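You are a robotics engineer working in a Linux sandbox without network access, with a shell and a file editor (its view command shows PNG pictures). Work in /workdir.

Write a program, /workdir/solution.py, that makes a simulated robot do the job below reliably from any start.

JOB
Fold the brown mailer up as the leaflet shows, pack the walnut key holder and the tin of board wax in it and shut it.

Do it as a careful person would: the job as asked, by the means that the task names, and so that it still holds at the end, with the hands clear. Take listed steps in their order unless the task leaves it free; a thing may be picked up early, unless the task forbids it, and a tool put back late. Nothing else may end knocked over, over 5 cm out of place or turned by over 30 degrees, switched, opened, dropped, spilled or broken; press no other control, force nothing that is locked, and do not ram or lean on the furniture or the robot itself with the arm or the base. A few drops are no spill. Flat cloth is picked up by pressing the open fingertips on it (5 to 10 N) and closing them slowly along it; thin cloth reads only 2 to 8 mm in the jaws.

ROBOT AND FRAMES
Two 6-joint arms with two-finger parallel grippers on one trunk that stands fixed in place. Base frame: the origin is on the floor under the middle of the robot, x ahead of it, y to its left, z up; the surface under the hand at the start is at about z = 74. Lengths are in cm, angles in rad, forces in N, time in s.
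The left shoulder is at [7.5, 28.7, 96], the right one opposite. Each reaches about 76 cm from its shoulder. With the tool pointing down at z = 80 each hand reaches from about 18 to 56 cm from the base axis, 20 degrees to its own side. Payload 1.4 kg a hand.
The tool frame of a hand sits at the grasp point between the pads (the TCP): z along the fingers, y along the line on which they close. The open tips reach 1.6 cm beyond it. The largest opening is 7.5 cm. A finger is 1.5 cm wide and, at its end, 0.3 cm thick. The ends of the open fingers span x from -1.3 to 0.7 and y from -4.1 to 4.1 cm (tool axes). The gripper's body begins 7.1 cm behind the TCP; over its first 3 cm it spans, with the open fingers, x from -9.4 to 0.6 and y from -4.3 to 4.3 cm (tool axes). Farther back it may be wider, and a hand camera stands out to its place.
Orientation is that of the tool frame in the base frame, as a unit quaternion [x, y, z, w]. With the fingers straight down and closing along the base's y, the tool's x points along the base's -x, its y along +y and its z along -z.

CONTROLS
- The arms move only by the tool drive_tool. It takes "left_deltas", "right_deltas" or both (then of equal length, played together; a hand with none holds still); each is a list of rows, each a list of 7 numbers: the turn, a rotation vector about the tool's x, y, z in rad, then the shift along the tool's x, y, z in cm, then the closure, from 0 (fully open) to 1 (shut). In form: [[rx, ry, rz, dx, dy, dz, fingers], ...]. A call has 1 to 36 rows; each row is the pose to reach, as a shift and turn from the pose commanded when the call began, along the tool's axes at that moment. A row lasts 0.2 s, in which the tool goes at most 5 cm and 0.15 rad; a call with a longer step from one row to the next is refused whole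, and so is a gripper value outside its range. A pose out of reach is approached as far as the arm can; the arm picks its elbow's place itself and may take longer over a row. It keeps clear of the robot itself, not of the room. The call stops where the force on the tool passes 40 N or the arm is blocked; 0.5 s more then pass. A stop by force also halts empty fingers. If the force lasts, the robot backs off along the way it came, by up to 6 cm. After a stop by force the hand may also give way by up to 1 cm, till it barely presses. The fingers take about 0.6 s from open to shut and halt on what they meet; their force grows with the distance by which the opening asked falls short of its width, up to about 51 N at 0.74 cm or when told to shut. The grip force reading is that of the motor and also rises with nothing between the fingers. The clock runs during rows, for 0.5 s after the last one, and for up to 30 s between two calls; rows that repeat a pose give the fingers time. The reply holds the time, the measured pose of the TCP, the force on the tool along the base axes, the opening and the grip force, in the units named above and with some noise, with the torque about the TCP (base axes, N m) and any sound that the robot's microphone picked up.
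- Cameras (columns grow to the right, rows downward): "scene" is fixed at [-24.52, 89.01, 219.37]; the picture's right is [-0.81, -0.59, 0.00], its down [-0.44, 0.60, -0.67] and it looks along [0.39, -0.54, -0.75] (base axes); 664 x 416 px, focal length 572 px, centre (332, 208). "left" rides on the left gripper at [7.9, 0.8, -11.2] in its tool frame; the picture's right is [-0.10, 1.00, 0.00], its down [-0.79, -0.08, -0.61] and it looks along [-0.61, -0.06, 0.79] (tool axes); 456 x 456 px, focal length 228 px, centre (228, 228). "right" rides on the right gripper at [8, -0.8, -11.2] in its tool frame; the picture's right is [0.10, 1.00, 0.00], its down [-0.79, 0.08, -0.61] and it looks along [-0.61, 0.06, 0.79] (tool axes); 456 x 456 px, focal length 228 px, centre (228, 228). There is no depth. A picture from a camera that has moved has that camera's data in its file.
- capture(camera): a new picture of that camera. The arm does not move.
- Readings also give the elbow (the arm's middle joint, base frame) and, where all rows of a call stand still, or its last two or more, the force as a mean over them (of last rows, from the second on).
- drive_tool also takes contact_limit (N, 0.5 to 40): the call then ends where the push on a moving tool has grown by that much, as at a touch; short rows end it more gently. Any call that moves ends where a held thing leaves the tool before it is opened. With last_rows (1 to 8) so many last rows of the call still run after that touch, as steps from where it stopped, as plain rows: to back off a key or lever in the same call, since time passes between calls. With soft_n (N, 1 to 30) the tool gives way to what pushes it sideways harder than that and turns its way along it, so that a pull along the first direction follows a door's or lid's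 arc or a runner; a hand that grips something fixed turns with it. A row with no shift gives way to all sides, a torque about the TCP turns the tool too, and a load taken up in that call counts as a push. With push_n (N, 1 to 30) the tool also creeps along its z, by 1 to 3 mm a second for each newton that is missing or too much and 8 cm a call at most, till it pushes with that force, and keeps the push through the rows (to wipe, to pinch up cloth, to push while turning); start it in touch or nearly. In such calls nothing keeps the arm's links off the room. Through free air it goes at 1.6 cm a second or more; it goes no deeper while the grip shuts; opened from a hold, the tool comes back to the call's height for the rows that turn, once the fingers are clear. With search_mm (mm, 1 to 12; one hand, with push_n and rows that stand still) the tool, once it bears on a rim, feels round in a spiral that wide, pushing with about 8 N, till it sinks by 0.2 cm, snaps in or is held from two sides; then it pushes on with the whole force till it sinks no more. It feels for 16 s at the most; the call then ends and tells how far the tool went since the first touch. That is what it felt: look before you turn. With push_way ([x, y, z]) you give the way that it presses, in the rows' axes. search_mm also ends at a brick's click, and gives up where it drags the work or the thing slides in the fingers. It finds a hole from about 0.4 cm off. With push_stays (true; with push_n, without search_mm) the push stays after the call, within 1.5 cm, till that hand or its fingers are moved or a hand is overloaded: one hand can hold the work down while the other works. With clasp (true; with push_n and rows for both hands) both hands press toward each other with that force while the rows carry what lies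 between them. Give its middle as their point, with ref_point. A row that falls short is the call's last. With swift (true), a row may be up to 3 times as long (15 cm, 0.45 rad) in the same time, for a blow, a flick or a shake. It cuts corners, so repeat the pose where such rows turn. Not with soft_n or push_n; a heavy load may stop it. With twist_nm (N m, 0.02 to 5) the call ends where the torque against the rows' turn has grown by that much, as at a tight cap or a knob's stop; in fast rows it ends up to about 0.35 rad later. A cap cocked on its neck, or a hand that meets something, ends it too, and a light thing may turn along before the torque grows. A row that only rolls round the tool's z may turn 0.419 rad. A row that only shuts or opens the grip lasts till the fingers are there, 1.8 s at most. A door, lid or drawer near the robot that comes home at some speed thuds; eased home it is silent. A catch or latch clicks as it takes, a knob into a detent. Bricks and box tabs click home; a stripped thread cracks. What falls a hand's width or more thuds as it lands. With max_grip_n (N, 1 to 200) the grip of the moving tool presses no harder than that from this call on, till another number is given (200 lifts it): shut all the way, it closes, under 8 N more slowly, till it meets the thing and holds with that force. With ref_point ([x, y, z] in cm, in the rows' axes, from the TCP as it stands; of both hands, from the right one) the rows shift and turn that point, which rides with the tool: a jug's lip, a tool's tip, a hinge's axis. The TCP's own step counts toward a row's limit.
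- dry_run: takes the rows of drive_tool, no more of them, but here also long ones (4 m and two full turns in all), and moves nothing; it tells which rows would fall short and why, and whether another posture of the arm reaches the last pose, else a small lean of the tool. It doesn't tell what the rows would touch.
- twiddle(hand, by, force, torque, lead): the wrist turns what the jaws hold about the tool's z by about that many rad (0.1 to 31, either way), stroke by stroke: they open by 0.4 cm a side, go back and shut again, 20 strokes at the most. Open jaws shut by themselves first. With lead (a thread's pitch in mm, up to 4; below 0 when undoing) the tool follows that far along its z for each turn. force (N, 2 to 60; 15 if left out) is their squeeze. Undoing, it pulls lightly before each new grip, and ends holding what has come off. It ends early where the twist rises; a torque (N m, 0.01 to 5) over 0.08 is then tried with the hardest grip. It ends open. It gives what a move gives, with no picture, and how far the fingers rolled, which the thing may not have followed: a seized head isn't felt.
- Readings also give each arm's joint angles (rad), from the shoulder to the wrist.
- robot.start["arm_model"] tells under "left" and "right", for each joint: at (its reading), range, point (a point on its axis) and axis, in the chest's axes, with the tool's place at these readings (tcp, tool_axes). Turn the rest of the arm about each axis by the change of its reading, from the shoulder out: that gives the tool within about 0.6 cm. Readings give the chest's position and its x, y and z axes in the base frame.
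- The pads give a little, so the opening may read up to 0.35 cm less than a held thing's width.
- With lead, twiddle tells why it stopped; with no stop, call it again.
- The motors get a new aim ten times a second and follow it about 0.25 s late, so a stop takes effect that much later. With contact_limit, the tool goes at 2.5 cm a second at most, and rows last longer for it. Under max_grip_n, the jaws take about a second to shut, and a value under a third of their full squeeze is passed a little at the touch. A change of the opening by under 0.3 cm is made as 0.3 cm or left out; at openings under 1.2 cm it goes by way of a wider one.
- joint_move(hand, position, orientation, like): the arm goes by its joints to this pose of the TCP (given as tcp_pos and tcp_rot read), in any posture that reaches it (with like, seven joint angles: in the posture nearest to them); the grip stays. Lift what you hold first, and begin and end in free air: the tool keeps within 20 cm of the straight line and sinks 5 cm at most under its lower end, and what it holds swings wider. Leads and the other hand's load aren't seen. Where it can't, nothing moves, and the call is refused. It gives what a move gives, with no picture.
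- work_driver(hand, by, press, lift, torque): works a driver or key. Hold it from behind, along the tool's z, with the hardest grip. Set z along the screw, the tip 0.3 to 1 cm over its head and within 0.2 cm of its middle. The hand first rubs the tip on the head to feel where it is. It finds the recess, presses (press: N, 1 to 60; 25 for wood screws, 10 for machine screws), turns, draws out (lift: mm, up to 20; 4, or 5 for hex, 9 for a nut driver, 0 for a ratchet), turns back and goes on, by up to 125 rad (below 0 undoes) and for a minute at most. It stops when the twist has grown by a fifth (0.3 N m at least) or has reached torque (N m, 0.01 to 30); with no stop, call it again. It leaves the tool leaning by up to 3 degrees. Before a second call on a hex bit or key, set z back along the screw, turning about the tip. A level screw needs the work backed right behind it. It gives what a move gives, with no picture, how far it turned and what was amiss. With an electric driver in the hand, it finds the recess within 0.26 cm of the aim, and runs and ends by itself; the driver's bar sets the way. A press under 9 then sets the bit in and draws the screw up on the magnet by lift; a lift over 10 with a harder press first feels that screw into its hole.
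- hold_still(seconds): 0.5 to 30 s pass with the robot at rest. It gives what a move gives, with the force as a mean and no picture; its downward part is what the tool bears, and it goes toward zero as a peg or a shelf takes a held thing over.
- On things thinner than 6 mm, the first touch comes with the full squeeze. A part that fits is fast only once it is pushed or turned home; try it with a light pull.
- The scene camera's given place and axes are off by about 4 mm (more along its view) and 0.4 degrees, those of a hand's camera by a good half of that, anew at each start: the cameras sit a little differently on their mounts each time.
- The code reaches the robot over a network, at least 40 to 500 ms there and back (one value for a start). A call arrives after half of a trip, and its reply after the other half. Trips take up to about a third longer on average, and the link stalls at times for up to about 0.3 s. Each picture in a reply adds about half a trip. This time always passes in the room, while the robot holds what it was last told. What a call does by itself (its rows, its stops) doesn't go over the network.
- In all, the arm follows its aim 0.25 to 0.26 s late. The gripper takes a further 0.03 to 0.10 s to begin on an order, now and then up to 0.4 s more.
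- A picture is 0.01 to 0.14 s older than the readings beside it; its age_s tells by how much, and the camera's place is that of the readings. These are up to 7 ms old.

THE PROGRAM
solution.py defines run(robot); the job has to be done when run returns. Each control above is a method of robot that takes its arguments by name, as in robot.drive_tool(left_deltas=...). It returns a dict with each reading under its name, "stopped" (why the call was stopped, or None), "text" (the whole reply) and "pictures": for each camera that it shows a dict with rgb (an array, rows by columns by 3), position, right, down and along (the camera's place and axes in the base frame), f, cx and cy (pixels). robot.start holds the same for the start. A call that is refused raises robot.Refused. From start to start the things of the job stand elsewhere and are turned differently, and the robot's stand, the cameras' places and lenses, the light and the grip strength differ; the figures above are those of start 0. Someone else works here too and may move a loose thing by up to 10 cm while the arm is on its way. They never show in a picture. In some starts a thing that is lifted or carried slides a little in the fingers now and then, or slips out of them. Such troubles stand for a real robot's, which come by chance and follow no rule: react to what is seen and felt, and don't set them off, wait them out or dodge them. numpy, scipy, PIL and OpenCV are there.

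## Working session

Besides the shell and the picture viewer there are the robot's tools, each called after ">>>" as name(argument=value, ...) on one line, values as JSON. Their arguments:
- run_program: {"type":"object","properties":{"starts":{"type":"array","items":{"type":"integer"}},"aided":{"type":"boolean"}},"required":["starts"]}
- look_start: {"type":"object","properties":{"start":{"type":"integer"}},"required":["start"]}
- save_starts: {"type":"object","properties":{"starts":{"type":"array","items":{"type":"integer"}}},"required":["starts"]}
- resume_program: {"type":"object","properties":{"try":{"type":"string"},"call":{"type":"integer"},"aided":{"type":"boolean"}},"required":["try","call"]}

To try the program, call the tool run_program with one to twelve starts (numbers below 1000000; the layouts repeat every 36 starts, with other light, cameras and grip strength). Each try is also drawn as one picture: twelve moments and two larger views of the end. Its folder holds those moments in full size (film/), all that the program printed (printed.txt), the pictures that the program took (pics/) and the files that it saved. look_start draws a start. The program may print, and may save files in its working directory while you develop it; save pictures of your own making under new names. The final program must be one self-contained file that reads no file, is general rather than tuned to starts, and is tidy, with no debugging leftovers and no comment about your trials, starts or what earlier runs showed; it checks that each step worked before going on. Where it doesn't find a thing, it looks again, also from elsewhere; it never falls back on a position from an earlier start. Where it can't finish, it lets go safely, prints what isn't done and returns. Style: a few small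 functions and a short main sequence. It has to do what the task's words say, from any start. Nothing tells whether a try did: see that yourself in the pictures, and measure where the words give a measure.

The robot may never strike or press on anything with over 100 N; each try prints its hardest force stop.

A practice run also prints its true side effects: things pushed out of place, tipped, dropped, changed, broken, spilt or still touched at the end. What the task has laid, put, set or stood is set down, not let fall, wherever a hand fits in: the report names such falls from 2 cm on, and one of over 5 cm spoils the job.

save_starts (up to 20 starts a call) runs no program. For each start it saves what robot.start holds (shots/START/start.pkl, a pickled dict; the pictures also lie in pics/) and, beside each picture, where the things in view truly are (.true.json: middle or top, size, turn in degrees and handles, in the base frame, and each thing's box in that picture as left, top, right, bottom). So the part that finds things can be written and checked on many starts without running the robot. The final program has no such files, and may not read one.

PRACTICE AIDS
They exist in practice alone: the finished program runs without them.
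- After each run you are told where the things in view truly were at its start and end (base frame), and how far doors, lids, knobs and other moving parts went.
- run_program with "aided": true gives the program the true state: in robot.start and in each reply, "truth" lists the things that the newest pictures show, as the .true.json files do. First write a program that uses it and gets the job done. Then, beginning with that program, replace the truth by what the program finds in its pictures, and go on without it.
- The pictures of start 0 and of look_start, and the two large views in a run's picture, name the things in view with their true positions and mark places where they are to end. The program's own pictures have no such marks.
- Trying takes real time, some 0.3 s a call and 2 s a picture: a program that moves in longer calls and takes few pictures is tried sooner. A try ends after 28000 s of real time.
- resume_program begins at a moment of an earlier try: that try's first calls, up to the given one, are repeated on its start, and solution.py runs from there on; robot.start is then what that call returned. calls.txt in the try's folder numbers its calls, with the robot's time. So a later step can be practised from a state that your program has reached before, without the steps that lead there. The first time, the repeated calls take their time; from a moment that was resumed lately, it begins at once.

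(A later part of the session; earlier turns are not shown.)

>>> run_program(starts=[43,9,11,12,14,15,16,17], aided=true)

```text
start 43: the program ran to its end; ended at 943 s after 532 calls; force stops 0; side effects: none; picture: runs/109_start43/film.png
truly, at the start (base frame, cm): brown mailer middle [41.4, -1.8, 74.1], turned -100.0 degrees; walnut key holder middle [31.0, 38.3, 74.9], turned -26.0 degrees; brown mailer inside top [41.8, -1.8, 74.3], turned -100.0 degrees; tin of board wax middle [41.7, -32.4, 74.9], turned 149.0 degrees; brown mailer right front ear middle [30.5, -12.1, 74.1], turned to -0.0 degrees (shut 90.0, open 0.0); brown mailer left front ear middle [34.7, 11.7, 74.1], turned to -0.0 degrees (shut 90.0, open 0.0); brown mailer front wall middle [32.5, -0.2, 74.1], turned to 0.0 degrees (shut 90.0, open 0.0); brown mailer right outer wall middle [39.1, -14.6, 74.1], turned to -0.0 degrees (shut 90.0, open 0.0); brown mailer right wall top middle [38.5, -18.0, 74.1], turned to 0.0 degrees (shut 90.0, open 0.0); brown mailer right inner wall middle [37.9, -21.4, 74.1], turned to 0.0 degrees (shut 90.0, open 0.0); brown mailer left outer wall middle [43.6, 11.0, 74.1], turned to -0.0 degrees (shut 90.0, open 0.0); brown mailer left wall top middle [44.3, 14.5, 74.1], turned to 0.0 degrees (shut 90.0, open 0.0); brown mailer left inner wall middle [44.9, 17.8, 74.1], turned to 0.0 degrees (shut 90.0, open 0.0); brown mailer right back ear middle [48.0, -15.3, 74.1], turned to 0.0 degrees (shut 90.0, open 0.0); brown mailer back wall middle [50.3, -3.4, 74.1], turned to -0.0 degrees (shut 90.0, open 0.0); brown mailer left back ear middle [52.3, 8.6, 74.1], turned to 0.0 degrees (shut 90.0, open 0.0)
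truly, at the end (base frame, cm): brown mailer right wall top middle [39.0, -0.3, 80.4], turned to 93.3 degrees (shut 90.0, open 0.0); brown mailer left wall top middle [42.8, 18.4, 80.4], turned to 92.2 degrees (shut 90.0, open 0.0); brown mailer right outer wall middle [38.9, -0.6, 77.3], turned to 89.6 degrees (shut 90.0, open 0.0); brown mailer right lid wing middle [39.3, 0.7, 77.9], turned to 95.4 degrees (shut 90.0, open 0.0); brown mailer right inner wall middle [39.1, 0.1, 77.3], turned to 86.1 degrees (shut 90.0, open 0.0); brown mailer left outer wall middle [42.9, 18.7, 77.3], turned to 89.6 degrees (shut 90.0, open 0.0); brown mailer left lid wing middle [42.7, 17.3, 77.9], turned to 95.3 degrees (shut 90.0, open 0.0); brown mailer left inner wall middle [42.8, 18.0, 77.3], turned to 87.1 degrees (shut 90.0, open 0.0); brown mailer lid middle [41.0, 9.0, 80.2], turned to 91.4 degrees (shut 90.0, open 0.0); brown mailer front wall middle [35.1, 10.2, 77.3], turned to 89.3 degrees (shut 90.0, open 0.0); brown mailer back wall middle [46.7, 7.8, 77.3], turned to 90.9 degrees (shut 90.0, open 0.0)
truly, parts that move: brown mailer right front ear turns from 90 (shut) to 0 (open) degrees: -0 at the start, -78.8 to 153.3 on the way, 89.5 at the end; brown mailer left front ear turns from 90 (shut) to 0 (open) degrees: -0 at the start, -78.8 to 160.6 on the way, 89.5 at the end; brown mailer front wall turns from 90 (shut) to 0 (open) degrees: 0 at the start, 0 to 161.5 on the way, 89.3 at the end; brown mailer right outer wall turns from 90 (shut) to 0 (open) degrees: -0 at the start, -0 to 90 on the way, 89.6 at the end; brown mailer right wall top turns from 90 (shut) to 0 (open) degrees: 0 at the start, -0.1 to 98.5 on the way, 93.3 at the end; brown mailer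 right inner wall turns from 90 (shut) to 0 (open) degrees: 0 at the start, 0 to 110.8 on the way, 86.1 at the end; brown mailer left outer wall turns from 90 (shut) to 0 (open) degrees: -0 at the start, -0 to 90.4 on the way, 89.6 at the end; brown mailer left wall top turns from 90 (shut) to 0 (open) degrees: 0 at the start, 0 to 98.1 on the way, 92.2 at the end
[327] TROUBLE the key holder is not in the left hand ['pack:1486', 'convey:1439']
[434] TROUBLE the right hand missed the lid ['fold_wing:1504', 'take:903', 'shut:881']
DONE

start 9: the program ran to its end; ended at 1182 s after 623 calls; force stops 0; side effects: none; picture: runs/109_start9/film.png
truly, at the start (base frame, cm): brown mailer middle [44.8, 1.3, 74.1], turned -76.0 degrees; walnut key holder middle [42.8, 35.0, 74.9], turned 156.0 degrees; brown mailer inside top [45.2, 1.4, 74.3], turned -76.0 degrees; tin of board wax middle [42.3, -29.7, 74.9], turned 151.0 degrees; brown mailer left front ear middle [33.3, 10.9, 74.1], turned to -0.0 degrees (shut 90.0, open 0.0); brown mailer right front ear middle [39.1, -12.6, 74.1], turned to -0.0 degrees (shut 90.0, open 0.0); brown mailer left outer wall middle [41.7, 13.9, 74.1], turned to -0.0 degrees (shut 90.0, open 0.0); brown mailer left wall top middle [40.9, 17.3, 74.1], turned to 0.0 degrees (shut 90.0, open 0.0); brown mailer left inner wall middle [40.1, 20.6, 74.1], turned to 0.0 degrees (shut 90.0, open 0.0); brown mailer front wall middle [36.1, -0.9, 74.1], turned to 0.0 degrees (shut 90.0, open 0.0); brown mailer right outer wall middle [48.0, -11.3, 74.1], turned to -0.0 degrees (shut 90.0, open 0.0); brown mailer right wall top middle [48.8, -14.7, 74.1], turned to 0.0 degrees (shut 90.0, open 0.0); brown mailer left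 back ear middle [50.6, 15.2, 74.1], turned to 0.0 degrees (shut 90.0, open 0.0); brown mailer right inner wall middle [49.6, -18.1, 74.1], turned to 0.0 degrees (shut 90.0, open 0.0); brown mailer back wall middle [53.6, 3.5, 74.1], turned to -0.0 degrees (shut 90.0, open 0.0); brown mailer right back ear middle [56.4, -8.3, 74.1], turned to 0.0 degrees (shut 90.0, open 0.0)
truly, at the end (base frame, cm): brown mailer right wall top middle [37.6, -0.7, 80.4], turned to 93.5 degrees (shut 90.0, open 0.0); brown mailer left wall top middle [42.1, 17.8, 80.4], turned to 92.2 degrees (shut 90.0, open 0.0); brown mailer right outer wall middle [37.5, -1.0, 77.3], turned to 89.6 degrees (shut 90.0, open 0.0); brown mailer right lid wing middle [38.0, 0.5, 77.9], turned to 101.5 degrees (shut 90.0, open 0.0); brown mailer right inner wall middle [37.7, -0.3, 77.3], turned to 85.8 degrees (shut 90.0, open 0.0); brown mailer left lid wing middle [41.9, 16.8, 77.9], turned to 95.0 degrees (shut 90.0, open 0.0); brown mailer left outer wall middle [42.2, 18.1, 77.3], turned to 89.6 degrees (shut 90.0, open 0.0); brown mailer left inner wall middle [42.0, 17.4, 77.3], turned to 87.1 degrees (shut 90.0, open 0.0); brown mailer lid middle [39.9, 8.5, 80.2], turned to 91.2 degrees (shut 90.0, open 0.0); brown mailer front wall middle [34.1, 9.9, 77.3], turned to 89.2 degrees (shut 90.0, open 0.0); brown mailer back wall middle [45.5, 7.2, 77.3], turned to 91.1 degrees (shut 90.0, open 0.0)
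truly, parts that move: brown mailer left front ear turns from 90 (shut) to 0 (open) degrees: -0 at the start, -71.4 to 163.1 on the way, 89.5 at the end; brown mailer right front ear turns from 90 (shut) to 0 (open) degrees: -0 at the start, -71.4 to 157.6 on the way, 89.5 at the end; brown mailer left outer wall turns from 90 (shut) to 0 (open) degrees: -0 at the start, -0 to 90.4 on the way, 89.6 at the end; brown mailer left wall top turns from 90 (shut) to 0 (open) degrees: 0 at the start, 0 to 94.2 on the way, 92.2 at the end; brown mailer left inner wall turns from 90 (shut) to 0 (open) degrees: 0 at the start, -1.7 to 111 on the way, 87.1 at the end; brown mailer front wall turns from 90 (shut) to 0 (open) degrees: 0 at the start, 0 to 159.2 on the way, 89.2 at the end; brown mailer right outer wall turns from 90 (shut) to 0 (open) degrees: -0 at the start, -0 to 90 on the way, 89.6 at the end; brown mailer right wall top turns from 90 (shut) to 0 (open) degrees: 0 at the start, 0 to 98.2 on the way, 93.5 at the end
[269] TROUBLE the side wall has sprung back ['fold_side:1371', 'squeeze_side:1330']
[318] TROUBLE the side wall has sprung back ['fold_side:1371', 'squeeze_side:1330']
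[360] TROUBLE the side wall has sprung back ['fold_side:1371', 'squeeze_side:1330']
DONE

start 11: the program ran to its end; ended at 921 s after 509 calls; force stops 1, the hardest at 40 N; side effects: none; picture: runs/109_start11/film.png
truly, at the start (base frame, cm): brown mailer middle [36.2, 3.1, 74.1], turned -121.0 degrees; walnut key holder middle [43.7, 39.9, 74.9], turned 14.0 degrees; brown mailer inside top [36.5, 2.9, 74.3], turned -121.0 degrees; tin of board wax middle [37.6, -20.8, 74.9], turned 88.0 degrees; brown mailer right outer wall middle [29.4, -8.0, 74.1], turned to -0.0 degrees (shut 90.0, open 0.0); brown mailer right wall top middle [27.6, -11.0, 74.1], turned to 0.0 degrees (shut 90.0, open 0.0); brown mailer right back ear middle [37.5, -11.9, 74.1], turned to 0.0 degrees (shut 90.0, open 0.0); brown mailer right inner wall middle [25.8, -13.9, 74.1], turned to 0.0 degrees (shut 90.0, open 0.0); brown mailer right front ear middle [22.2, -2.6, 74.1], turned to -0.0 degrees (shut 90.0, open 0.0); brown mailer back wall middle [43.9, -1.6, 74.1], turned to -0.0 degrees (shut 90.0, open 0.0); brown mailer right lid wing middle [45.8, -15.7, 74.1], turned to 0.0 degrees (shut 90.0, open 0.0); brown mailer front wall middle [28.4, 7.8, 74.1], turned to 0.0 degrees (shut 90.0, open 0.0); brown mailer lid middle [51.5, -6.2, 74.1], turned to -0.0 degrees (shut 90.0, open 0.0); brown mailer left back ear middle [50.1, 8.8, 74.1], turned to 0.0 degrees (shut 90.0, open 0.0); brown mailer left outer wall middle [42.9, 14.2, 74.1], turned to -0.0 degrees (shut 90.0, open 0.0); brown mailer tuck flap middle [58.8, -10.6, 74.1], turned to -0.0 degrees (shut 90.0, open 0.0)
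truly, at the end (base frame, cm): brown mailer right wall top middle [36.2, -0.6, 80.4], turned to 93.6 degrees (shut 90.0, open 0.0); brown mailer left wall top middle [41.0, 17.8, 80.4], turned to 92.9 degrees (shut 90.0, open 0.0); brown mailer right outer wall middle [36.1, -0.9, 77.3], turned to 89.6 degrees (shut 90.0, open 0.0); brown mailer right lid wing middle [36.5, 0.4, 77.9], turned to 95.0 degrees (shut 90.0, open 0.0); brown mailer right inner wall middle [36.3, -0.2, 77.3], turned to 85.8 degrees (shut 90.0, open 0.0); brown mailer left outer wall middle [41.1, 18.1, 77.3], turned to 89.6 degrees (shut 90.0, open 0.0); brown mailer left lid wing middle [40.7, 16.6, 77.9], turned to 101.5 degrees (shut 90.0, open 0.0); brown mailer left inner wall middle [40.9, 17.4, 77.3], turned to 86.5 degrees (shut 90.0, open 0.0); brown mailer lid middle [38.6, 8.6, 80.2], turned to 91.1 degrees (shut 90.0, open 0.0); brown mailer front wall middle [32.8, 10.1, 77.3], turned to 89.2 degrees (shut 90.0, open 0.0); brown mailer back wall middle [44.2, 7.1, 77.3], turned to 91.2 degrees (shut 90.0, open 0.0)
truly, parts that move: brown mailer right outer wall turns from 90 (shut) to 0 (open) degrees: -0 at the start, -0 to 89.9 on the way, 89.6 at the end; brown mailer right wall top turns from 90 (shut) to 0 (open) degrees: 0 at the start, 0 to 98.3 on the way, 93.6 at the end; brown mailer right back ear turns from 90 (shut) to 0 (open) degrees: 0 at the start, -26.7 to 172 on the way, 89.5 at the end; brown mailer right inner wall turns from 90 (shut) to 0 (open) degrees: 0 at the start, -0.1 to 107.2 on the way, 85.8 at the end; brown mailer right front ear turns from 90 (shut) to 0 (open) degrees: -0 at the start, -77.9 to 159.1 on the way, 89.5 at the end; brown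 mailer back wall turns from 90 (shut) to 0 (open) degrees: -0 at the start, -0.3 to 148.3 on the way, 91.2 at the end; brown mailer right lid wing turns from 90 (shut) to 0 (open) degrees: 0 at the start, 0 to 172 on the way, 95 at the end; brown mailer front wall turns from 90 (shut) to 0 (open) degrees: 0 at the start, 0 to 161.1 on the way, 89.2 at the end
[48] TROUBLE stopped in row 4 (right hand): the force on the tool passed its limit at 40 N (the readings are from after the stop); the commanded pose is now the me ['fold
DONE

start 12: the program ran to its end; ended at 956 s after 496 calls; force stops 0; side effects: none; picture: runs/109_start12/film.png
truly, at the start (base frame, cm): brown mailer middle [47.9, 13.6, 74.1], turned -132.0 degrees; walnut key holder middle [35.7, 39.2, 74.9], turned 177.0 degrees; brown mailer inside top [48.2, 13.3, 74.3], turned -132.0 degrees; tin of board wax middle [42.4, -16.0, 74.9], turned 70.0 degrees; brown mailer right inner wall middle [34.6, -1.2, 74.1], turned to 0.0 degrees (shut 90.0, open 0.0); brown mailer right wall top middle [36.9, 1.3, 74.1], turned to 0.0 degrees (shut 90.0, open 0.0); brown mailer right front ear middle [33.2, 10.6, 74.1], turned to -0.0 degrees (shut 90.0, open 0.0); brown mailer right outer wall middle [39.2, 3.9, 74.1], turned to -0.0 degrees (shut 90.0, open 0.0); brown mailer front wall middle [41.2, 19.6, 74.1], turned to 0.0 degrees (shut 90.0, open 0.0); brown mailer right back ear middle [46.4, -1.4, 74.1], turned to 0.0 degrees (shut 90.0, open 0.0); brown mailer left front ear middle [49.4, 28.6, 74.1], turned to -0.0 degrees (shut 90.0, open 0.0); brown mailer left outer wall middle [56.6, 23.2, 74.1], turned to -0.0 degrees (shut 90.0, open 0.0); brown mailer right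 lid wing middle [53.9, -6.7, 74.1], turned to 0.0 degrees (shut 90.0, open 0.0); brown mailer back wall middle [54.7, 7.5, 74.1], turned to -0.0 degrees (shut 90.0, open 0.0); brown mailer left wall top middle [59.0, 25.8, 74.1], turned to 0.0 degrees (shut 90.0, open 0.0); brown mailer left inner wall middle [61.3, 28.4, 74.1], turned to 0.0 degrees (shut 90.0, open 0.0)
truly, at the end (base frame, cm): brown mailer right wall top middle [37.6, -0.8, 80.4], turned to 93.0 degrees (shut 90.0, open 0.0); brown mailer left wall top middle [42.2, 17.7, 80.4], turned to 92.4 degrees (shut 90.0, open 0.0); brown mailer right outer wall middle [37.5, -1.1, 77.3], turned to 89.6 degrees (shut 90.0, open 0.0); brown mailer right lid wing middle [37.9, 0.2, 77.9], turned to 94.9 degrees (shut 90.0, open 0.0); brown mailer right inner wall middle [37.7, -0.4, 77.3], turned to 86.4 degrees (shut 90.0, open 0.0); brown mailer left outer wall middle [42.3, 18.0, 77.3], turned to 89.6 degrees (shut 90.0, open 0.0); brown mailer left lid wing middle [41.9, 16.4, 77.9], turned to 101.5 degrees (shut 90.0, open 0.0); brown mailer left inner wall middle [42.1, 17.3, 77.3], turned to 87.0 degrees (shut 90.0, open 0.0); brown mailer lid middle [39.9, 8.4, 80.2], turned to 91.2 degrees (shut 90.0, open 0.0); brown mailer front wall middle [34.1, 9.9, 77.3], turned to 89.3 degrees (shut 90.0, open 0.0); brown mailer back wall middle [45.6, 7.1, 77.3], turned to 91.1 degrees (shut 90.0, open 0.0)
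truly, parts that move: brown mailer right inner wall turns from 90 (shut) to 0 (open) degrees: 0 at the start, -0.1 to 111.6 on the way, 86.4 at the end; brown mailer right wall top turns from 90 (shut) to 0 (open) degrees: 0 at the start, -0.1 to 98.2 on the way, 93 at the end; brown mailer right front ear turns from 90 (shut) to 0 (open) degrees: -0 at the start, -74.8 to 163.9 on the way, 89.5 at the end; brown mailer right outer wall turns from 90 (shut) to 0 (open) degrees: -0 at the start, -0 to 90.3 on the way, 89.6 at the end; brown mailer front wall turns from 90 (shut) to 0 (open) degrees: 0 at the start, 0 to 160.2 on the way, 89.3 at the end; brown mailer right back ear turns from 90 (shut) to 0 (open) degrees: 0 at the start, -26.2 to 168.7 on the way, 89.5 at the end; brown mailer left front ear turns from 90 (shut) to 0 (open) degrees: -0 at the start, -74.8 to 156.2 on the way, 89.5 at the end; brown mailer left outer wall turns from 90 (shut) to 0 (open) degrees: -0 at the start, -0 to 90.3 on the way, 89.6 at the end
DONE

start 14: the program ran to its end; ended at 10 s after 7 calls; force stops 0; side effects: none; picture: runs/109_start14/film.png
truly, at the start (base frame, cm): brown mailer middle [35.8, 4.6, 74.1], turned -177.0 degrees; walnut key holder middle [30.5, 25.9, 74.9], turned 51.0 degrees; brown mailer inside top [35.8, 4.2, 74.3], turned -177.0 degrees; tin of board wax middle [52.5, -23.7, 74.9], turned -59.0 degrees; brown mailer front wall middle [35.3, 13.6, 74.1], turned to 0.0 degrees (shut 90.0, open 0.0); brown mailer right front ear middle [23.2, 12.8, 74.1], turned to -0.0 degrees (shut 90.0, open 0.0); brown mailer left front ear middle [47.4, 14.2, 74.1], turned to -0.0 degrees (shut 90.0, open 0.0); brown mailer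 tuck flap middle [37.3, -21.9, 74.1], turned to -0.0 degrees (shut 90.0, open 0.0); brown mailer right outer wall middle [22.8, 3.8, 74.1], turned to -0.0 degrees (shut 90.0, open 0.0); brown mailer right wall top middle [19.4, 3.6, 74.1], turned to -0.0 degrees (shut 90.0, open 0.0); brown mailer left outer wall middle [48.8, 5.3, 74.1], turned to -0.0 degrees (shut 90.0, open 0.0); brown mailer left wall top middle [52.3, 5.5, 74.1], turned to 0.0 degrees (shut 90.0, open 0.0); brown mailer back wall middle [36.3, -4.5, 74.1], turned to -0.0 degrees (shut 90.0, open 0.0); brown mailer right lid wing middle [25.8, -14.0, 74.1], turned to 0.0 degrees (shut 90.0, open 0.0); brown mailer left inner wall middle [55.7, 5.7, 74.1], turned to 0.0 degrees (shut 90.0, open 0.0); brown mailer right back ear middle [24.2, -5.0, 74.1], turned to 0.0 degrees (shut 90.0, open 0.0)
truly, at the end (base frame, cm): brown mailer middle [35.8, 4.6, 74.1], turned -177.0 degrees; walnut key holder middle [30.5, 25.9, 74.9], turned 51.0 degrees; brown mailer inside top [35.8, 4.2, 74.3], turned -177.0 degrees; tin of board wax middle [52.5, -23.7, 74.9], turned -59.0 degrees; brown mailer tuck flap middle [37.3, -21.9, 74.1], turned to -0.0 degrees (shut 90.0, open 0.0); brown mailer right lid wing middle [25.8, -14.0, 74.1], turned to 0.0 degrees (shut 90.0, open 0.0); brown mailer right front ear middle [23.2, 12.8, 74.1], turned to -0.0 degrees (shut 90.0, open 0.0); brown mailer front wall middle [35.3, 13.6, 74.1], turned to 0.0 degrees (shut 90.0, open 0.0); brown mailer lid middle [36.8, -13.3, 74.1], turned to -0.0 degrees (shut 90.0, open 0.0); brown mailer right back ear middle [24.2, -5.0, 74.1], turned to 0.0 degrees (shut 90.0, open 0.0); brown mailer left front ear middle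 [47.4, 14.2, 74.1], turned to -0.0 degrees (shut 90.0, open 0.0); brown mailer right outer wall middle [22.8, 3.8, 74.1], turned to -0.0 degrees (shut 90.0, open 0.0); brown mailer back wall middle [36.3, -4.5, 74.1], turned to -0.0 degrees (shut 90.0, open 0.0); brown mailer left lid wing middle [47.8, -12.8, 74.1], turned to 0.0 degrees (shut 90.0, open 0.0); brown mailer right wall top middle [19.4, 3.6, 74.1], turned to -0.0 degrees (shut 90.0, open 0.0); brown mailer right inner wall middle [15.9, 3.5, 74.1], turned to -0.0 degrees (shut 90.0, open 0.0)
truly, parts that move: brown mailer front wall turns from 90 (shut) to 0 (open) degrees: 0 at the start, 0 to 0 on the way, 0 at the end; brown mailer right front ear turns from 90 (shut) to 0 (open) degrees: -0 at the start, -0 to -0 on the way, -0 at the end; brown mailer left front ear turns from 90 (shut) to 0 (open) degrees: -0 at the start, -0 to -0 on the way, -0 at the end; brown mailer tuck flap turns from 90 (shut) to 0 (open) degrees: -0 at the start, -0 to -0 on the way, -0 at the end; brown mailer right outer wall turns from 90 (shut) to 0 (open) degrees: -0 at the start, -0 to -0 on the way, -0 at the end; brown mailer right wall top turns from 90 (shut) to 0 (open) degrees: -0 at the start, -0 to -0 on the way, -0 at the end; brown mailer left outer wall turns from 90 (shut) to 0 (open) degrees: -0 at the start, -0 to -0 on the way, -0 at the end; brown mailer left wall top turns from 90 (shut) to 0 (open) degrees: 0 at the start, 0 to 0 on the way, 0 at the end
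[4] TROUBLE the mailer is not to be seen where it should be ['survey:1639', 'search:812', 'best_match:807']

start 15: the program ran to its end; ended at 999 s after 503 calls; force stops 0; side effects: none; picture: runs/109_start15/film.png
truly, at the start (base frame, cm): brown mailer middle [34.7, 0.8, 74.1], turned -89.0 degrees; walnut key holder middle [31.0, 39.1, 74.9], turned -78.0 degrees; brown mailer inside top [35.1, 0.8, 74.3], turned -89.0 degrees; tin of board wax middle [40.9, -32.3, 74.9], turned 20.0 degrees; brown mailer left wall top middle [34.5, 17.3, 74.1], turned to 0.0 degrees (shut 90.0, open 0.0); brown mailer left inner wall middle [34.5, 20.7, 74.1], turned to 0.0 degrees (shut 90.0, open 0.0); brown mailer left outer wall middle [34.5, 13.8, 74.1], turned to -0.0 degrees (shut 90.0, open 0.0); brown mailer left back ear middle [43.5, 13.0, 74.1], turned to 0.0 degrees (shut 90.0, open 0.0); brown mailer left front ear middle [25.6, 12.8, 74.1], turned to -0.0 degrees (shut 90.0, open 0.0); brown mailer right outer wall middle [34.8, -12.2, 74.1], turned to -0.0 degrees (shut 90.0, open 0.0); brown mailer right front ear middle [25.9, -11.4, 74.1], turned to -0.0 degrees (shut 90.0, open 0.0); brown mailer right wall top middle [34.8, -15.7, 74.1], turned to 0.0 degrees (shut 90.0, open 0.0); brown mailer right inner wall middle [34.9, -19.1, 74.1], turned to 0.0 degrees (shut 90.0, open 0.0); brown mailer left lid wing middle [52.6, 12.0, 74.1], turned to 0.0 degrees (shut 90.0, open 0.0); brown mailer right back ear middle [43.7, -11.2, 74.1], turned to 0.0 degrees (shut 90.0, open 0.0); brown mailer back wall middle [43.7, 0.9, 74.1], turned to -0.0 degrees (shut 90.0, open 0.0)
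truly, at the end (base frame, cm): brown mailer right wall top middle [36.9, -1.1, 80.4], turned to 92.4 degrees (shut 90.0, open 0.0); brown mailer left wall top middle [40.6, 17.6, 80.4], turned to 92.2 degrees (shut 90.0, open 0.0); brown mailer right outer wall middle [36.9, -1.5, 77.3], turned to 89.6 degrees (shut 90.0, open 0.0); brown mailer right lid wing middle [37.2, -0.1, 77.9], turned to 94.9 degrees (shut 90.0, open 0.0); brown mailer right inner wall middle [37.0, -0.8, 77.3], turned to 86.9 degrees (shut 90.0, open 0.0); brown mailer left outer wall middle [40.7, 17.9, 77.3], turned to 89.6 degrees (shut 90.0, open 0.0); brown mailer left lid wing middle [40.5, 16.5, 77.9], turned to 95.3 degrees (shut 90.0, open 0.0); brown mailer left inner wall middle [40.5, 17.2, 77.3], turned to 87.1 degrees (shut 90.0, open 0.0); brown mailer lid middle [38.8, 8.2, 80.2], turned to 91.4 degrees (shut 90.0, open 0.0); brown mailer front wall middle [32.9, 9.4, 77.3], turned to 89.4 degrees (shut 90.0, open 0.0); brown mailer back wall middle [44.5, 7.1, 77.3], turned to 90.9 degrees (shut 90.0, open 0.0)
truly, parts that move: brown mailer left wall top turns from 90 (shut) to 0 (open) degrees: 0 at the start, 0 to 98.3 on the way, 92.2 at the end; brown mailer left inner wall turns from 90 (shut) to 0 (open) degrees: 0 at the start, 0 to 111.3 on the way, 87.1 at the end; brown mailer left outer wall turns from 90 (shut) to 0 (open) degrees: -0 at the start, -0 to 90.3 on the way, 89.6 at the end; brown mailer left back ear turns from 90 (shut) to 0 (open) degrees: 0 at the start, -24.9 to 154.1 on the way, 89.5 at the end; brown mailer left front ear turns from 90 (shut) to 0 (open) degrees: -0 at the start, -73.7 to 163.3 on the way, 89.5 at the end; brown mailer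 right outer wall turns from 90 (shut) to 0 (open) degrees: -0 at the start, -0 to 90.4 on the way, 89.6 at the end; brown mailer right front ear turns from 90 (shut) to 0 (open) degrees: -0 at the start, -73.7 to 163 on the way, 89.5 at the end; brown mailer right wall top turns from 90 (shut) to 0 (open) degrees: 0 at the start, 0 to 98.3 on the way, 92.4 at the end
[233] TROUBLE the side wall has sprung back ['fold_side:1371', 'squeeze_side:1330']
DONE

start 16: the program ran to its end; ended at 947 s after 525 calls; force stops 0; side effects: none; picture: runs/109_start16/film.png
truly, at the start (base frame, cm): brown mailer middle [33.1, 2.2, 74.1], turned -147.0 degrees; walnut key holder middle [33.5, 36.1, 74.9], turned 116.0 degrees; brown mailer inside top [33.3, 1.9, 74.3], turned -147.0 degrees; tin of board wax middle [29.8, -29.8, 74.9], turned -123.0 degrees; brown mailer right back ear middle [27.8, -11.9, 74.1], turned to 0.0 degrees (shut 90.0, open 0.0); brown mailer back wall middle [38.0, -5.4, 74.1], turned to -0.0 degrees (shut 90.0, open 0.0); brown mailer right lid wing middle [33.6, -18.9, 74.1], turned to 0.0 degrees (shut 90.0, open 0.0); brown mailer right outer wall middle [22.2, -4.8, 74.1], turned to -0.0 degrees (shut 90.0, open 0.0); brown mailer lid middle [42.9, -12.9, 74.1], turned to -0.0 degrees (shut 90.0, open 0.0); brown mailer right wall top middle [19.3, -6.7, 74.1], turned to -0.0 degrees (shut 90.0, open 0.0); brown mailer front wall middle [28.2, 9.8, 74.1], turned to 0.0 degrees (shut 90.0, open 0.0); brown mailer left front ear middle [38.4, 16.3, 74.1], turned to -0.0 degrees (shut 90.0, open 0.0); brown mailer right inner wall middle [16.4, -8.6, 74.1], turned to -0.0 degrees (shut 90.0, open 0.0); brown mailer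 right front ear middle [18.1, 3.1, 74.1], turned to -0.0 degrees (shut 90.0, open 0.0); brown mailer left back ear middle [48.1, 1.3, 74.1], turned to 0.0 degrees (shut 90.0, open 0.0); brown mailer tuck flap middle [47.5, -20.0, 74.1], turned to -0.0 degrees (shut 90.0, open 0.0)
truly, at the end (base frame, cm): brown mailer right wall top middle [36.1, -0.7, 80.4], turned to 92.6 degrees (shut 90.0, open 0.0); brown mailer left wall top middle [41.8, 17.5, 80.4], turned to 91.0 degrees (shut 90.0, open 0.0); brown mailer right outer wall middle [36.0, -1.0, 77.3], turned to 89.6 degrees (shut 90.0, open 0.0); brown mailer right lid wing middle [36.5, 0.3, 77.9], turned to 95.3 degrees (shut 90.0, open 0.0); brown mailer right inner wall middle [36.2, -0.3, 77.3], turned to 86.7 degrees (shut 90.0, open 0.0); brown mailer left lid wing middle [41.6, 16.5, 77.9], turned to 94.8 degrees (shut 90.0, open 0.0); brown mailer left outer wall middle [41.9, 17.8, 77.3], turned to 89.6 degrees (shut 90.0, open 0.0); brown mailer left inner wall middle [41.7, 17.1, 77.3], turned to 88.4 degrees (shut 90.0, open 0.0); brown mailer lid middle [39.0, 8.4, 80.2], turned to 91.4 degrees (shut 90.0, open 0.0); brown mailer front wall middle [33.3, 10.2, 77.3], turned to 89.5 degrees (shut 90.0, open 0.0); brown mailer back wall middle [44.5, 6.7, 77.3], turned to 90.9 degrees (shut 90.0, open 0.0)
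truly, parts that move: brown mailer right back ear turns from 90 (shut) to 0 (open) degrees: 0 at the start, -27.2 to 155.7 on the way, 89.5 at the end; brown mailer back wall turns from 90 (shut) to 0 (open) degrees: -0 at the start, -0.3 to 148.1 on the way, 90.9 at the end; brown mailer right lid wing turns from 90 (shut) to 0 (open) degrees: 0 at the start, 0 to 172 on the way, 95.3 at the end; brown mailer right outer wall turns from 90 (shut) to 0 (open) degrees: -0 at the start, -0 to 90.4 on the way, 89.6 at the end; brown mailer lid turns from 90 (shut) to 0 (open) degrees: -0 at the start, -7.5 to 91.4 on the way, 91.4 at the end; brown mailer right wall top turns from 90 (shut) to 0 (open) degrees: -0 at the start, -0 to 98.3 on the way, 92.6 at the end; brown mailer front wall turns from 90 (shut) to 0 (open) degrees: 0 at the start, 0 to 161.5 on the way, 89.5 at the end; brown mailer left front ear turns from 90 (shut) to 0 (open) degrees: -0 at the start, -78.9 to 165.4 on the way, 89.5 at the end
[303] TROUBLE the side wall has sprung back ['fold_side:1371', 'squeeze_side:1330']
DONE

start 17: the program ran to its end; ended at 1035 s after 566 calls; force stops 0; side effects: none; picture: runs/109_start17/film.png
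truly, at the start (base frame, cm): brown mailer middle [38.8, -5.7, 74.1], turned -56.0 degrees; walnut key holder middle [27.9, 38.8, 74.9], turned -165.0 degrees; brown mailer inside top [39.1, -5.5, 74.3], turned -56.0 degrees; tin of board wax middle [30.9, -29.1, 74.9], turned 140.0 degrees; brown mailer right front ear middle [38.1, -20.8, 74.1], turned to -0.0 degrees (shut 90.0, open 0.0); brown mailer front wall middle [31.3, -10.7, 74.1], turned to 0.0 degrees (shut 90.0, open 0.0); brown mailer right outer wall middle [46.0, -16.6, 74.1], turned to -0.0 degrees (shut 90.0, open 0.0); brown mailer right wall top middle [47.9, -19.5, 74.1], turned to 0.0 degrees (shut 90.0, open 0.0); brown mailer right inner wall middle [49.8, -22.3, 74.1], turned to 0.0 degrees (shut 90.0, open 0.0); brown mailer left inner wall middle [27.8, 10.8, 74.1], turned to 0.0 degrees (shut 90.0, open 0.0); brown mailer left wall top middle [29.7, 8.0, 74.1], turned to 0.0 degrees (shut 90.0, open 0.0); brown mailer left outer wall middle [31.6, 5.1, 74.1], turned to -0.0 degrees (shut 90.0, open 0.0); brown mailer right back ear middle [53.0, -10.9, 74.1], turned to 0.0 degrees (shut 90.0, open 0.0); brown mailer left back ear middle [39.5, 9.3, 74.1], turned to 0.0 degrees (shut 90.0, open 0.0); brown mailer left front ear middle [24.7, -0.6, 74.1], turned to -0.0 degrees (shut 90.0, open 0.0); brown mailer back wall middle [46.4, -0.7, 74.1], turned to -0.0 degrees (shut 90.0, open 0.0)
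truly, at the end (base frame, cm): brown mailer right wall top middle [36.5, -0.6, 80.4], turned to 92.3 degrees (shut 90.0, open 0.0); brown mailer left wall top middle [41.0, 17.9, 80.4], turned to 90.9 degrees (shut 90.0, open 0.0); brown mailer right outer wall middle [36.5, -0.9, 77.3], turned to 89.6 degrees (shut 90.0, open 0.0); brown mailer right lid wing middle [36.8, 0.4, 77.9], turned to 94.9 degrees (shut 90.0, open 0.0); brown mailer right inner wall middle [36.6, -0.2, 77.3], turned to 87.0 degrees (shut 90.0, open 0.0); brown mailer left lid wing middle [40.8, 16.9, 77.9], turned to 94.7 degrees (shut 90.0, open 0.0); brown mailer left outer wall middle [41.1, 18.2, 77.3], turned to 89.6 degrees (shut 90.0, open 0.0); brown mailer left inner wall middle [40.9, 17.6, 77.3], turned to 88.4 degrees (shut 90.0, open 0.0); brown mailer lid middle [38.8, 8.7, 80.2], turned to 91.1 degrees (shut 90.0, open 0.0); brown mailer front wall middle [33.0, 10.1, 77.3], turned to 89.2 degrees (shut 90.0, open 0.0); brown mailer back wall middle [44.4, 7.3, 77.3], turned to 91.2 degrees (shut 90.0, open 0.0)
truly, parts that move: brown mailer right front ear turns from 90 (shut) to 0 (open) degrees: -0 at the start, -75 to 165 on the way, 89.5 at the end; brown mailer front wall turns from 90 (shut) to 0 (open) degrees: 0 at the start, 0 to 160.3 on the way, 89.2 at the end; brown mailer right outer wall turns from 90 (shut) to 0 (open) degrees: -0 at the start, -0 to 90 on the way, 89.6 at the end; brown mailer right wall top turns from 90 (shut) to 0 (open) degrees: 0 at the start, 0 to 98.3 on the way, 92.3 at the end; brown mailer right inner wall turns from 90 (shut) to 0 (open) degrees: 0 at the start, 0 to 111.8 on the way, 87 at the end; brown mailer left inner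 wall turns from 90 (shut) to 0 (open) degrees: 0 at the start, 0 to 111.4 on the way, 88.4 at the end; brown mailer left wall top turns from 90 (shut) to 0 (open) degrees: 0 at the start, 0 to 98 on the way, 90.9 at the end; brown mailer left outer wall turns from 90 (shut) to 0 (open) degrees: -0 at the start, -0.1 to 90.4 on the way, 89.6 at the end
[260] TROUBLE the side wall has sprung back ['fold_side:1371', 'squeeze_side:1330']
[346] TROUBLE the side wall has sprung back ['fold_side:1371', 'squeeze_side:1330']
DONE
```

```bash
cd /workdir; cat runs/109_start14/notes.txt | cut -c1-200; cat dev/pv.py | head -30; python3 dev/pv.py 109_start14 1-7 s=1 c=3
```

```text
[4] TROUBLE the mailer is not to be seen where it should be ['survey:1639', 'search:812', 'best_match:807']
[7] end: [0.  0.  0.2] 0 t0 true [35.8  4.6  0.1] -177 t0 q[202 432] 
# raw pictures by call number: pv.py RUN n n n ... [s=scale] [c=cols]
exec(open('/workdir/dev/ld.py').read())
P={r['n']:(k['camera'],r) for n,k,r in load(sys.argv[1])[1:] if n=='capture'}; o=dict(s=1,c=3); ims=[]; ns=[]
for a in sys.argv[2:]:
    if '=' in a: o[a[0]]=float(a[2:])
    elif '-' in a: lo,hi=map(int,a.split('-')); ns+=[n for n in range(lo,hi+1) if n in P]
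    else: ns.append(int(a))
for n in ns:
    cam,r=P[n]; im=(255*(r['pictures'][cam]['rgb'][:,:,::-1]/255.)**.8).astype(np.uint8)
    if cam=='scene': im=im[:,104:560]
    im=cv2.resize(im,None,fx=o['s'],fy=o['s'],interpolation=cv2.INTER_AREA); cv2.putText(im,f'{n} {cam}',(3,14),0,.5,(0,255,255),1); ims.append(im)
sheet(ims,int(o['c']))
```

```bash
cd /workdir && cat src/c_v*.py
```

```text
class View:
    """A picture and the pose of the camera that took it."""

    def __init__(self, picture):
        self.rgb = cv2.GaussianBlur(picture['rgb'].astype(np.float32), (0, 0), 0.7)
        self.eye, self.axes = camera_pose(picture)
        self.focal, self.centre = picture['f'], vec(picture['cx'], picture['cy']) - 0.5
        red, green, blue = np.moveaxis(self.rgb, 2, 0)
        chroma = (red - blue) / (red + blue + 8)
        tan = (chroma > 0.16) & (green > 0.7 * red)
        card = np.median(chroma[tan]) if tan.sum() > 500 else 0.28
        blue = chroma < np.clip(np.percentile(chroma, 1) + 0.04, -0.06, 0.03)
        table = np.median(chroma[blue]) if blue.sum() > 500 else card - 0.4
        self.tan = (chroma - table) / (card - table)
        self.light = np.log(red + green + blue + 12)

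    def project(self, points):
        local = (points - self.eye) @ self.axes
        return self.centre + self.focal * local[..., :2] / np.maximum(local[..., 2:], 0.5), local[..., 2]

    def rays(self, pixels):
        return np.concatenate([(pixels - self.centre) / self.focal, np.ones_like(pixels[..., :1])], -1) @ self.axes.T

    @staticmethod
    def sample(image, pixels):
        return cv2.remap(image, pixels.astype(np.float32), None, cv2.INTER_LINEAR, borderValue=(np.nan,) * 3)


def fingertip_pixel(view, guess):
    """The top of the dark finger near this pixel, or None where it doesn't stand out."""
    corner = np.int32(guess) - (12, 10)
    patch = np.exp(cv2.resize(view.light[corner[1]:corner[1] + 28, corner[0]:corner[0] + 25], None, fx=4, fy=4, interpolation=cv2.INTER_CUBIC))
    finger, ground = np.percentile(patch[-24:], 20), np.median(patch[:40])
    rows, columns = np.nonzero(patch < (finger + ground) / 2)
    if ground > 1.4 * finger and rows.min() > 2:
        return corner + (vec(columns[rows < rows.min() + 12].mean(), rows.min()) - 1.5) / 4


def camera_pose(picture):
    return vec(*picture['position']), Rotation.from_matrix(np.column_stack([picture[k] for k in ('right', 'down', 'along')])).as_matrix()


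def carriers():
    """For each panel, which creases carry it."""
    table = np.eye(len(NAMES), dtype=bool)
    for i, name in enumerate(NAMES[1:], 1):
        table[i] |= table[NAMES.index(PANELS[name][0])]
    return table[:, 1:]


CARRIERS = carriers()


class Mailer:
    """Where the mailer's floor is and how far each crease is bent."""

    def __init__(self, x, y, yaw):
        self.place, self.axes, self.angles = vec(x, y, TABLE + CARD / 2), turn(UP, yaw), np.zeros(len(NAMES))

    def at(self, *point):
        return self.place + self.axes @ vec(*point)

    def way(self, *direction):
        return self.axes @ vec(*direction)

    def poses(self):
        turns, shifts = panel_poses(self.angles)
        return self.axes @ turns, self.place + shifts @ self.axes.T

    def __getitem__(self, name):
        return self.angles[NAMES.index(name)]

    @property
    def yaw(self):
        return np.degrees(np.arctan2(self.axes[1, 0], self.axes[0, 0]))

    def frame(self, name):
        """The turn and shift that bring a panel from its flat place to where it is."""
        return [part[NAMES.index(name)] for part in self.poses()]

    def on(self, name, *flat):
        spin, shift = self.frame(name)
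        return spin @ vec(*flat) + shift

    def moved(self, shift=0.0, spin=np.eye(3), about=None):
        other, about = copy.copy(self), self.place if about is None else about
        other.place, other.axes = about + spin @ (self.place - about) + shift, spin @ self.axes
        return other

    def bent(self, name, angle):
        other = copy.copy(self)
        other.angles = np.where(np.arange(len(NAMES)) == NAMES.index(name), angle, self.angles)
        return other

    def hinge(self, name):
        """A point of a panel's crease, and the axis about which it folds."""
        _, point, way, _ = PANELS[name]
        return self.on(name, *point, 0), self.frame(name)[0] @ np.cross(vec(*way, 0), UP)

    def hung(self, name, angle):
        """With a crease bent to this angle by a swing of the floor, not of the panel."""
        point, axis = self.hinge(name)
        return self.bent(name, angle).moved(spin=turn(axis, self[name] - angle), about=point)

    def laid(self, *pose):
        """Flat on the table, where it is or at this x, y and yaw."""
        other = Mailer(*(pose or (*self.place[:2], self.yaw)))
        other.angles = self.angles
        return other

    def shift(self, step):
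        self.place, self.axes = self.place + step[:3], rot(step[3:6]) @ self.axes
        self.angles = self.angles + np.degrees(np.r_[0, step[6:]])

    def edges(self, view, margin=-4):
        """The outline points that the view should show: place, pixel, outward pixel normal, panel, card behind."""
        turns, shifts = poses = self.poses()
        frames = turns[EDGE_PANEL]
        points = np.einsum('nij,nj->ni', frames, EDGE_POINT) + shifts[EDGE_PANEL]
        outward, face = np.einsum('nij,nj->ni', frames, EDGE_NORMAL), frames[:, :, 2]
        sight = points - view.eye
        across = np.cross(sight, np.cross(face, outward))
        across *= np.sign(np.sum(across * outward, 1))[:, None] / np.linalg.norm(across, axis=1)[:, None]
        rim = points + CARD / 2 * face * np.sign(np.sum(across * face, 1))[:, None]
        pixels, depth = view.project(rim)
        along = view.project(rim + 0.01 * np.cross(face, outward))[0] - pixels
        normals = along[:, ::-1] * (1, -1) / (np.linalg.norm(along, axis=1)[:, None] + 1e-12)
        normals *= np.sign(np.sum(normals * (view.project(rim + 0.01 * across)[0] - pixels), 1))[:, None]
        seen = (~EDGE_CREASE | (np.abs(self.angles[EDGE_PANEL]) > 40)) & (depth > 3) & (pixels > -margin).all(1) & (pixels < vec(*view.tan.shape[::-1]) - 1 + margin).all(1)
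        keep = np.flatnonzero(seen)
        reach = first_hit(poses, view.eye, sight[keep] - 0.1 * outward[keep])[1]
        keep = keep[reach > 1 - 0.25 / depth[keep]]
        behind = first_hit(poses, view.eye, view.rays(pixels[keep] + 2 * normals[keep]))[0] >= 0
        return rim[keep], pixels[keep], normals[keep], EDGE_PANEL[keep], behind

    def support(self, view, span):
        """How well the view bears this outline out, to within the span in pixels."""
        _, pixels, normals, _, behind = self.edges(view)
        if not len(pixels):
            return 0
        plain = np.abs(view.sample(view.tan, (pixels - 3 * normals)[None])[0] - 0.5) > 0.22
        return np.sum(edge_scores(view, pixels, normals, behind, span).max(1).clip(0, 1) * np.where(behind, 0.5, 1) - 0.2 * plain)

    def flanks(self, view, width, margin=-4):
        """Points just inside and just outside of the mailer's silhouette."""
        points, pixels, normals, _, behind = self.edges(view, margin)
        depth = view.project(points)[1][:, None]
        return [(view.eye + depth * view.rays(pixels + side * normals * np.maximum(width * view.focal / depth, 2.5)))[~behind] for side in (-1, 1)]

    def agreement(self, view):
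        """How many points of the silhouette the view bears out, and how many it contradicts."""
        inner, outer = self.flanks(view, 0.25)
        if not len(inner):
            return vec(0, 0)
        inside, outside, lit, beside = (view.sample(image, view.project(points)[0][None])[0] for image in (view.tan, view.light) for points in (inner, outer))
        x, y, _ = (view.eye + (outer - view.eye) * (TABLE - view.eye[2]) / np.minimum(outer[:, 2:] - view.eye[2], -0.01)).T
        more_card = (outside > 0.8) & (beside > lit - 0.8) & (np.abs(x - 58) < 24) & (np.abs(y) < 52)  # not its own shadow, nor the room
        return vec(np.sum((inside > 0.7) & (outside < 0.33)), np.sum((inside < 0.33) | more_card))

    def sought(self, views, reach, spin, step):
        """The mailer, shifted and turned on the table to where the views show its silhouette."""
        offsets = np.arange(-reach, reach + step, step)
        shifts = np.stack(np.meshgrid(offsets, offsets, 0), -1).reshape(-1, 1, 3)
        spins, flanks, scores = np.arange(-spin, spin + 1, 3 * step), [self.flanks(view, 0.8 * step, 400) for view in views], []
        for degrees in spins:
            scores.append(np.zeros(len(shifts)))
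            for view, sides in zip(views, flanks):
                if len(sides[0]) > 3:
                    inside, outside = (view.sample(view.tan, view.project((points[::3] - self.place) @ turn(UP, -degrees) + self.place + shifts)[0]) for points in sides)
                    scores[-1] += np.sum((inside > 0.7) & (outside < 0.33), 1) - np.sum(inside < 0.33, 1)
        best = np.unravel_index(np.argmax(scores), np.shape(scores))
        return self.moved(shifts[best[1], 0], turn(UP, spins[best[0]]))

    def slopes(self, view, points, normals, panels):
        """How fast the points' pixels move along their normals with the mailer's state, and with the camera's pose."""
        turns, shifts = self.poses()
        local = (points - view.eye) @ view.axes
        grad = np.column_stack([normals, -np.sum(normals * local[:, :2], 1) / local[:, 2]]) * view.focal / local[:, 2:] @ view.axes.T
        creases = list(PANELS.values())[1:]
        hinge = np.einsum('pij,pj->pi', turns[1:], [vec(*c[1], 0) for c in creases]) + shifts[1:]
        axis = np.einsum('pij,pj->pi', turns[1:], [np.cross(vec(*c[2], 0), UP) for c in creases])
        bend = np.einsum('npi,ni->np', np.cross(axis, points[:, None] - hinge), grad) * CARRIERS[panels]
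        return np.hstack([grad, np.cross(points - self.place, grad), bend]), -np.hstack([grad, np.cross(points - view.eye, grad)])


def edge_scores(view, pixels, normals, behind, span):
    """How much each offset along the normals looks like the edge of a panel."""
    spots = pixels[:, None] + np.arange(-span - 3, span + 4)[:, None] * normals[:, None]
    tan, light = view.sample(view.tan, spots), view.sample(view.light, spots)
    inside, outside = tan[:, :-6], np.minimum(tan[:, 6:], tan[:, 5:-1])
    on_table = (tan[:, 2:-4] - tan[:, 4:-2]) * 2.5 * (inside > 0.7) * (outside < 0.33)
    on_card = np.abs(light[:, 2:-4] - light[:, 4:-2]) * 8 * (inside > 0.75) * (tan[:, 6:] > 0.75)
    return np.nan_to_num(np.where(behind[:, None], on_card, on_table)).clip(0)


def best_offsets(scores, spread):
    span = scores.shape[1] // 2
    peak = np.zeros_like(scores)
    peak[:, 1:-1] = np.minimum(scores, 1)[:, 1:-1] * (scores[:, 1:-1] >= np.maximum(scores[:, :-2], scores[:, 2:]))
    best = (peak * np.exp(-0.5 * (np.arange(-span, span + 1) / spread[:, None]) ** 2)).argmax(1).clip(1, 2 * span - 1)
    rows = np.arange(len(best))
    low, mid, high = (scores[rows, best + k] for k in (-1, 0, 1))
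    offset = best - span + 0.5 * (low - high) / np.minimum(low - 2 * mid + high, -1e-6)
    return offset, (peak[rows, best] > 0.3) & (np.abs(offset) < 2.5 * spread)
```

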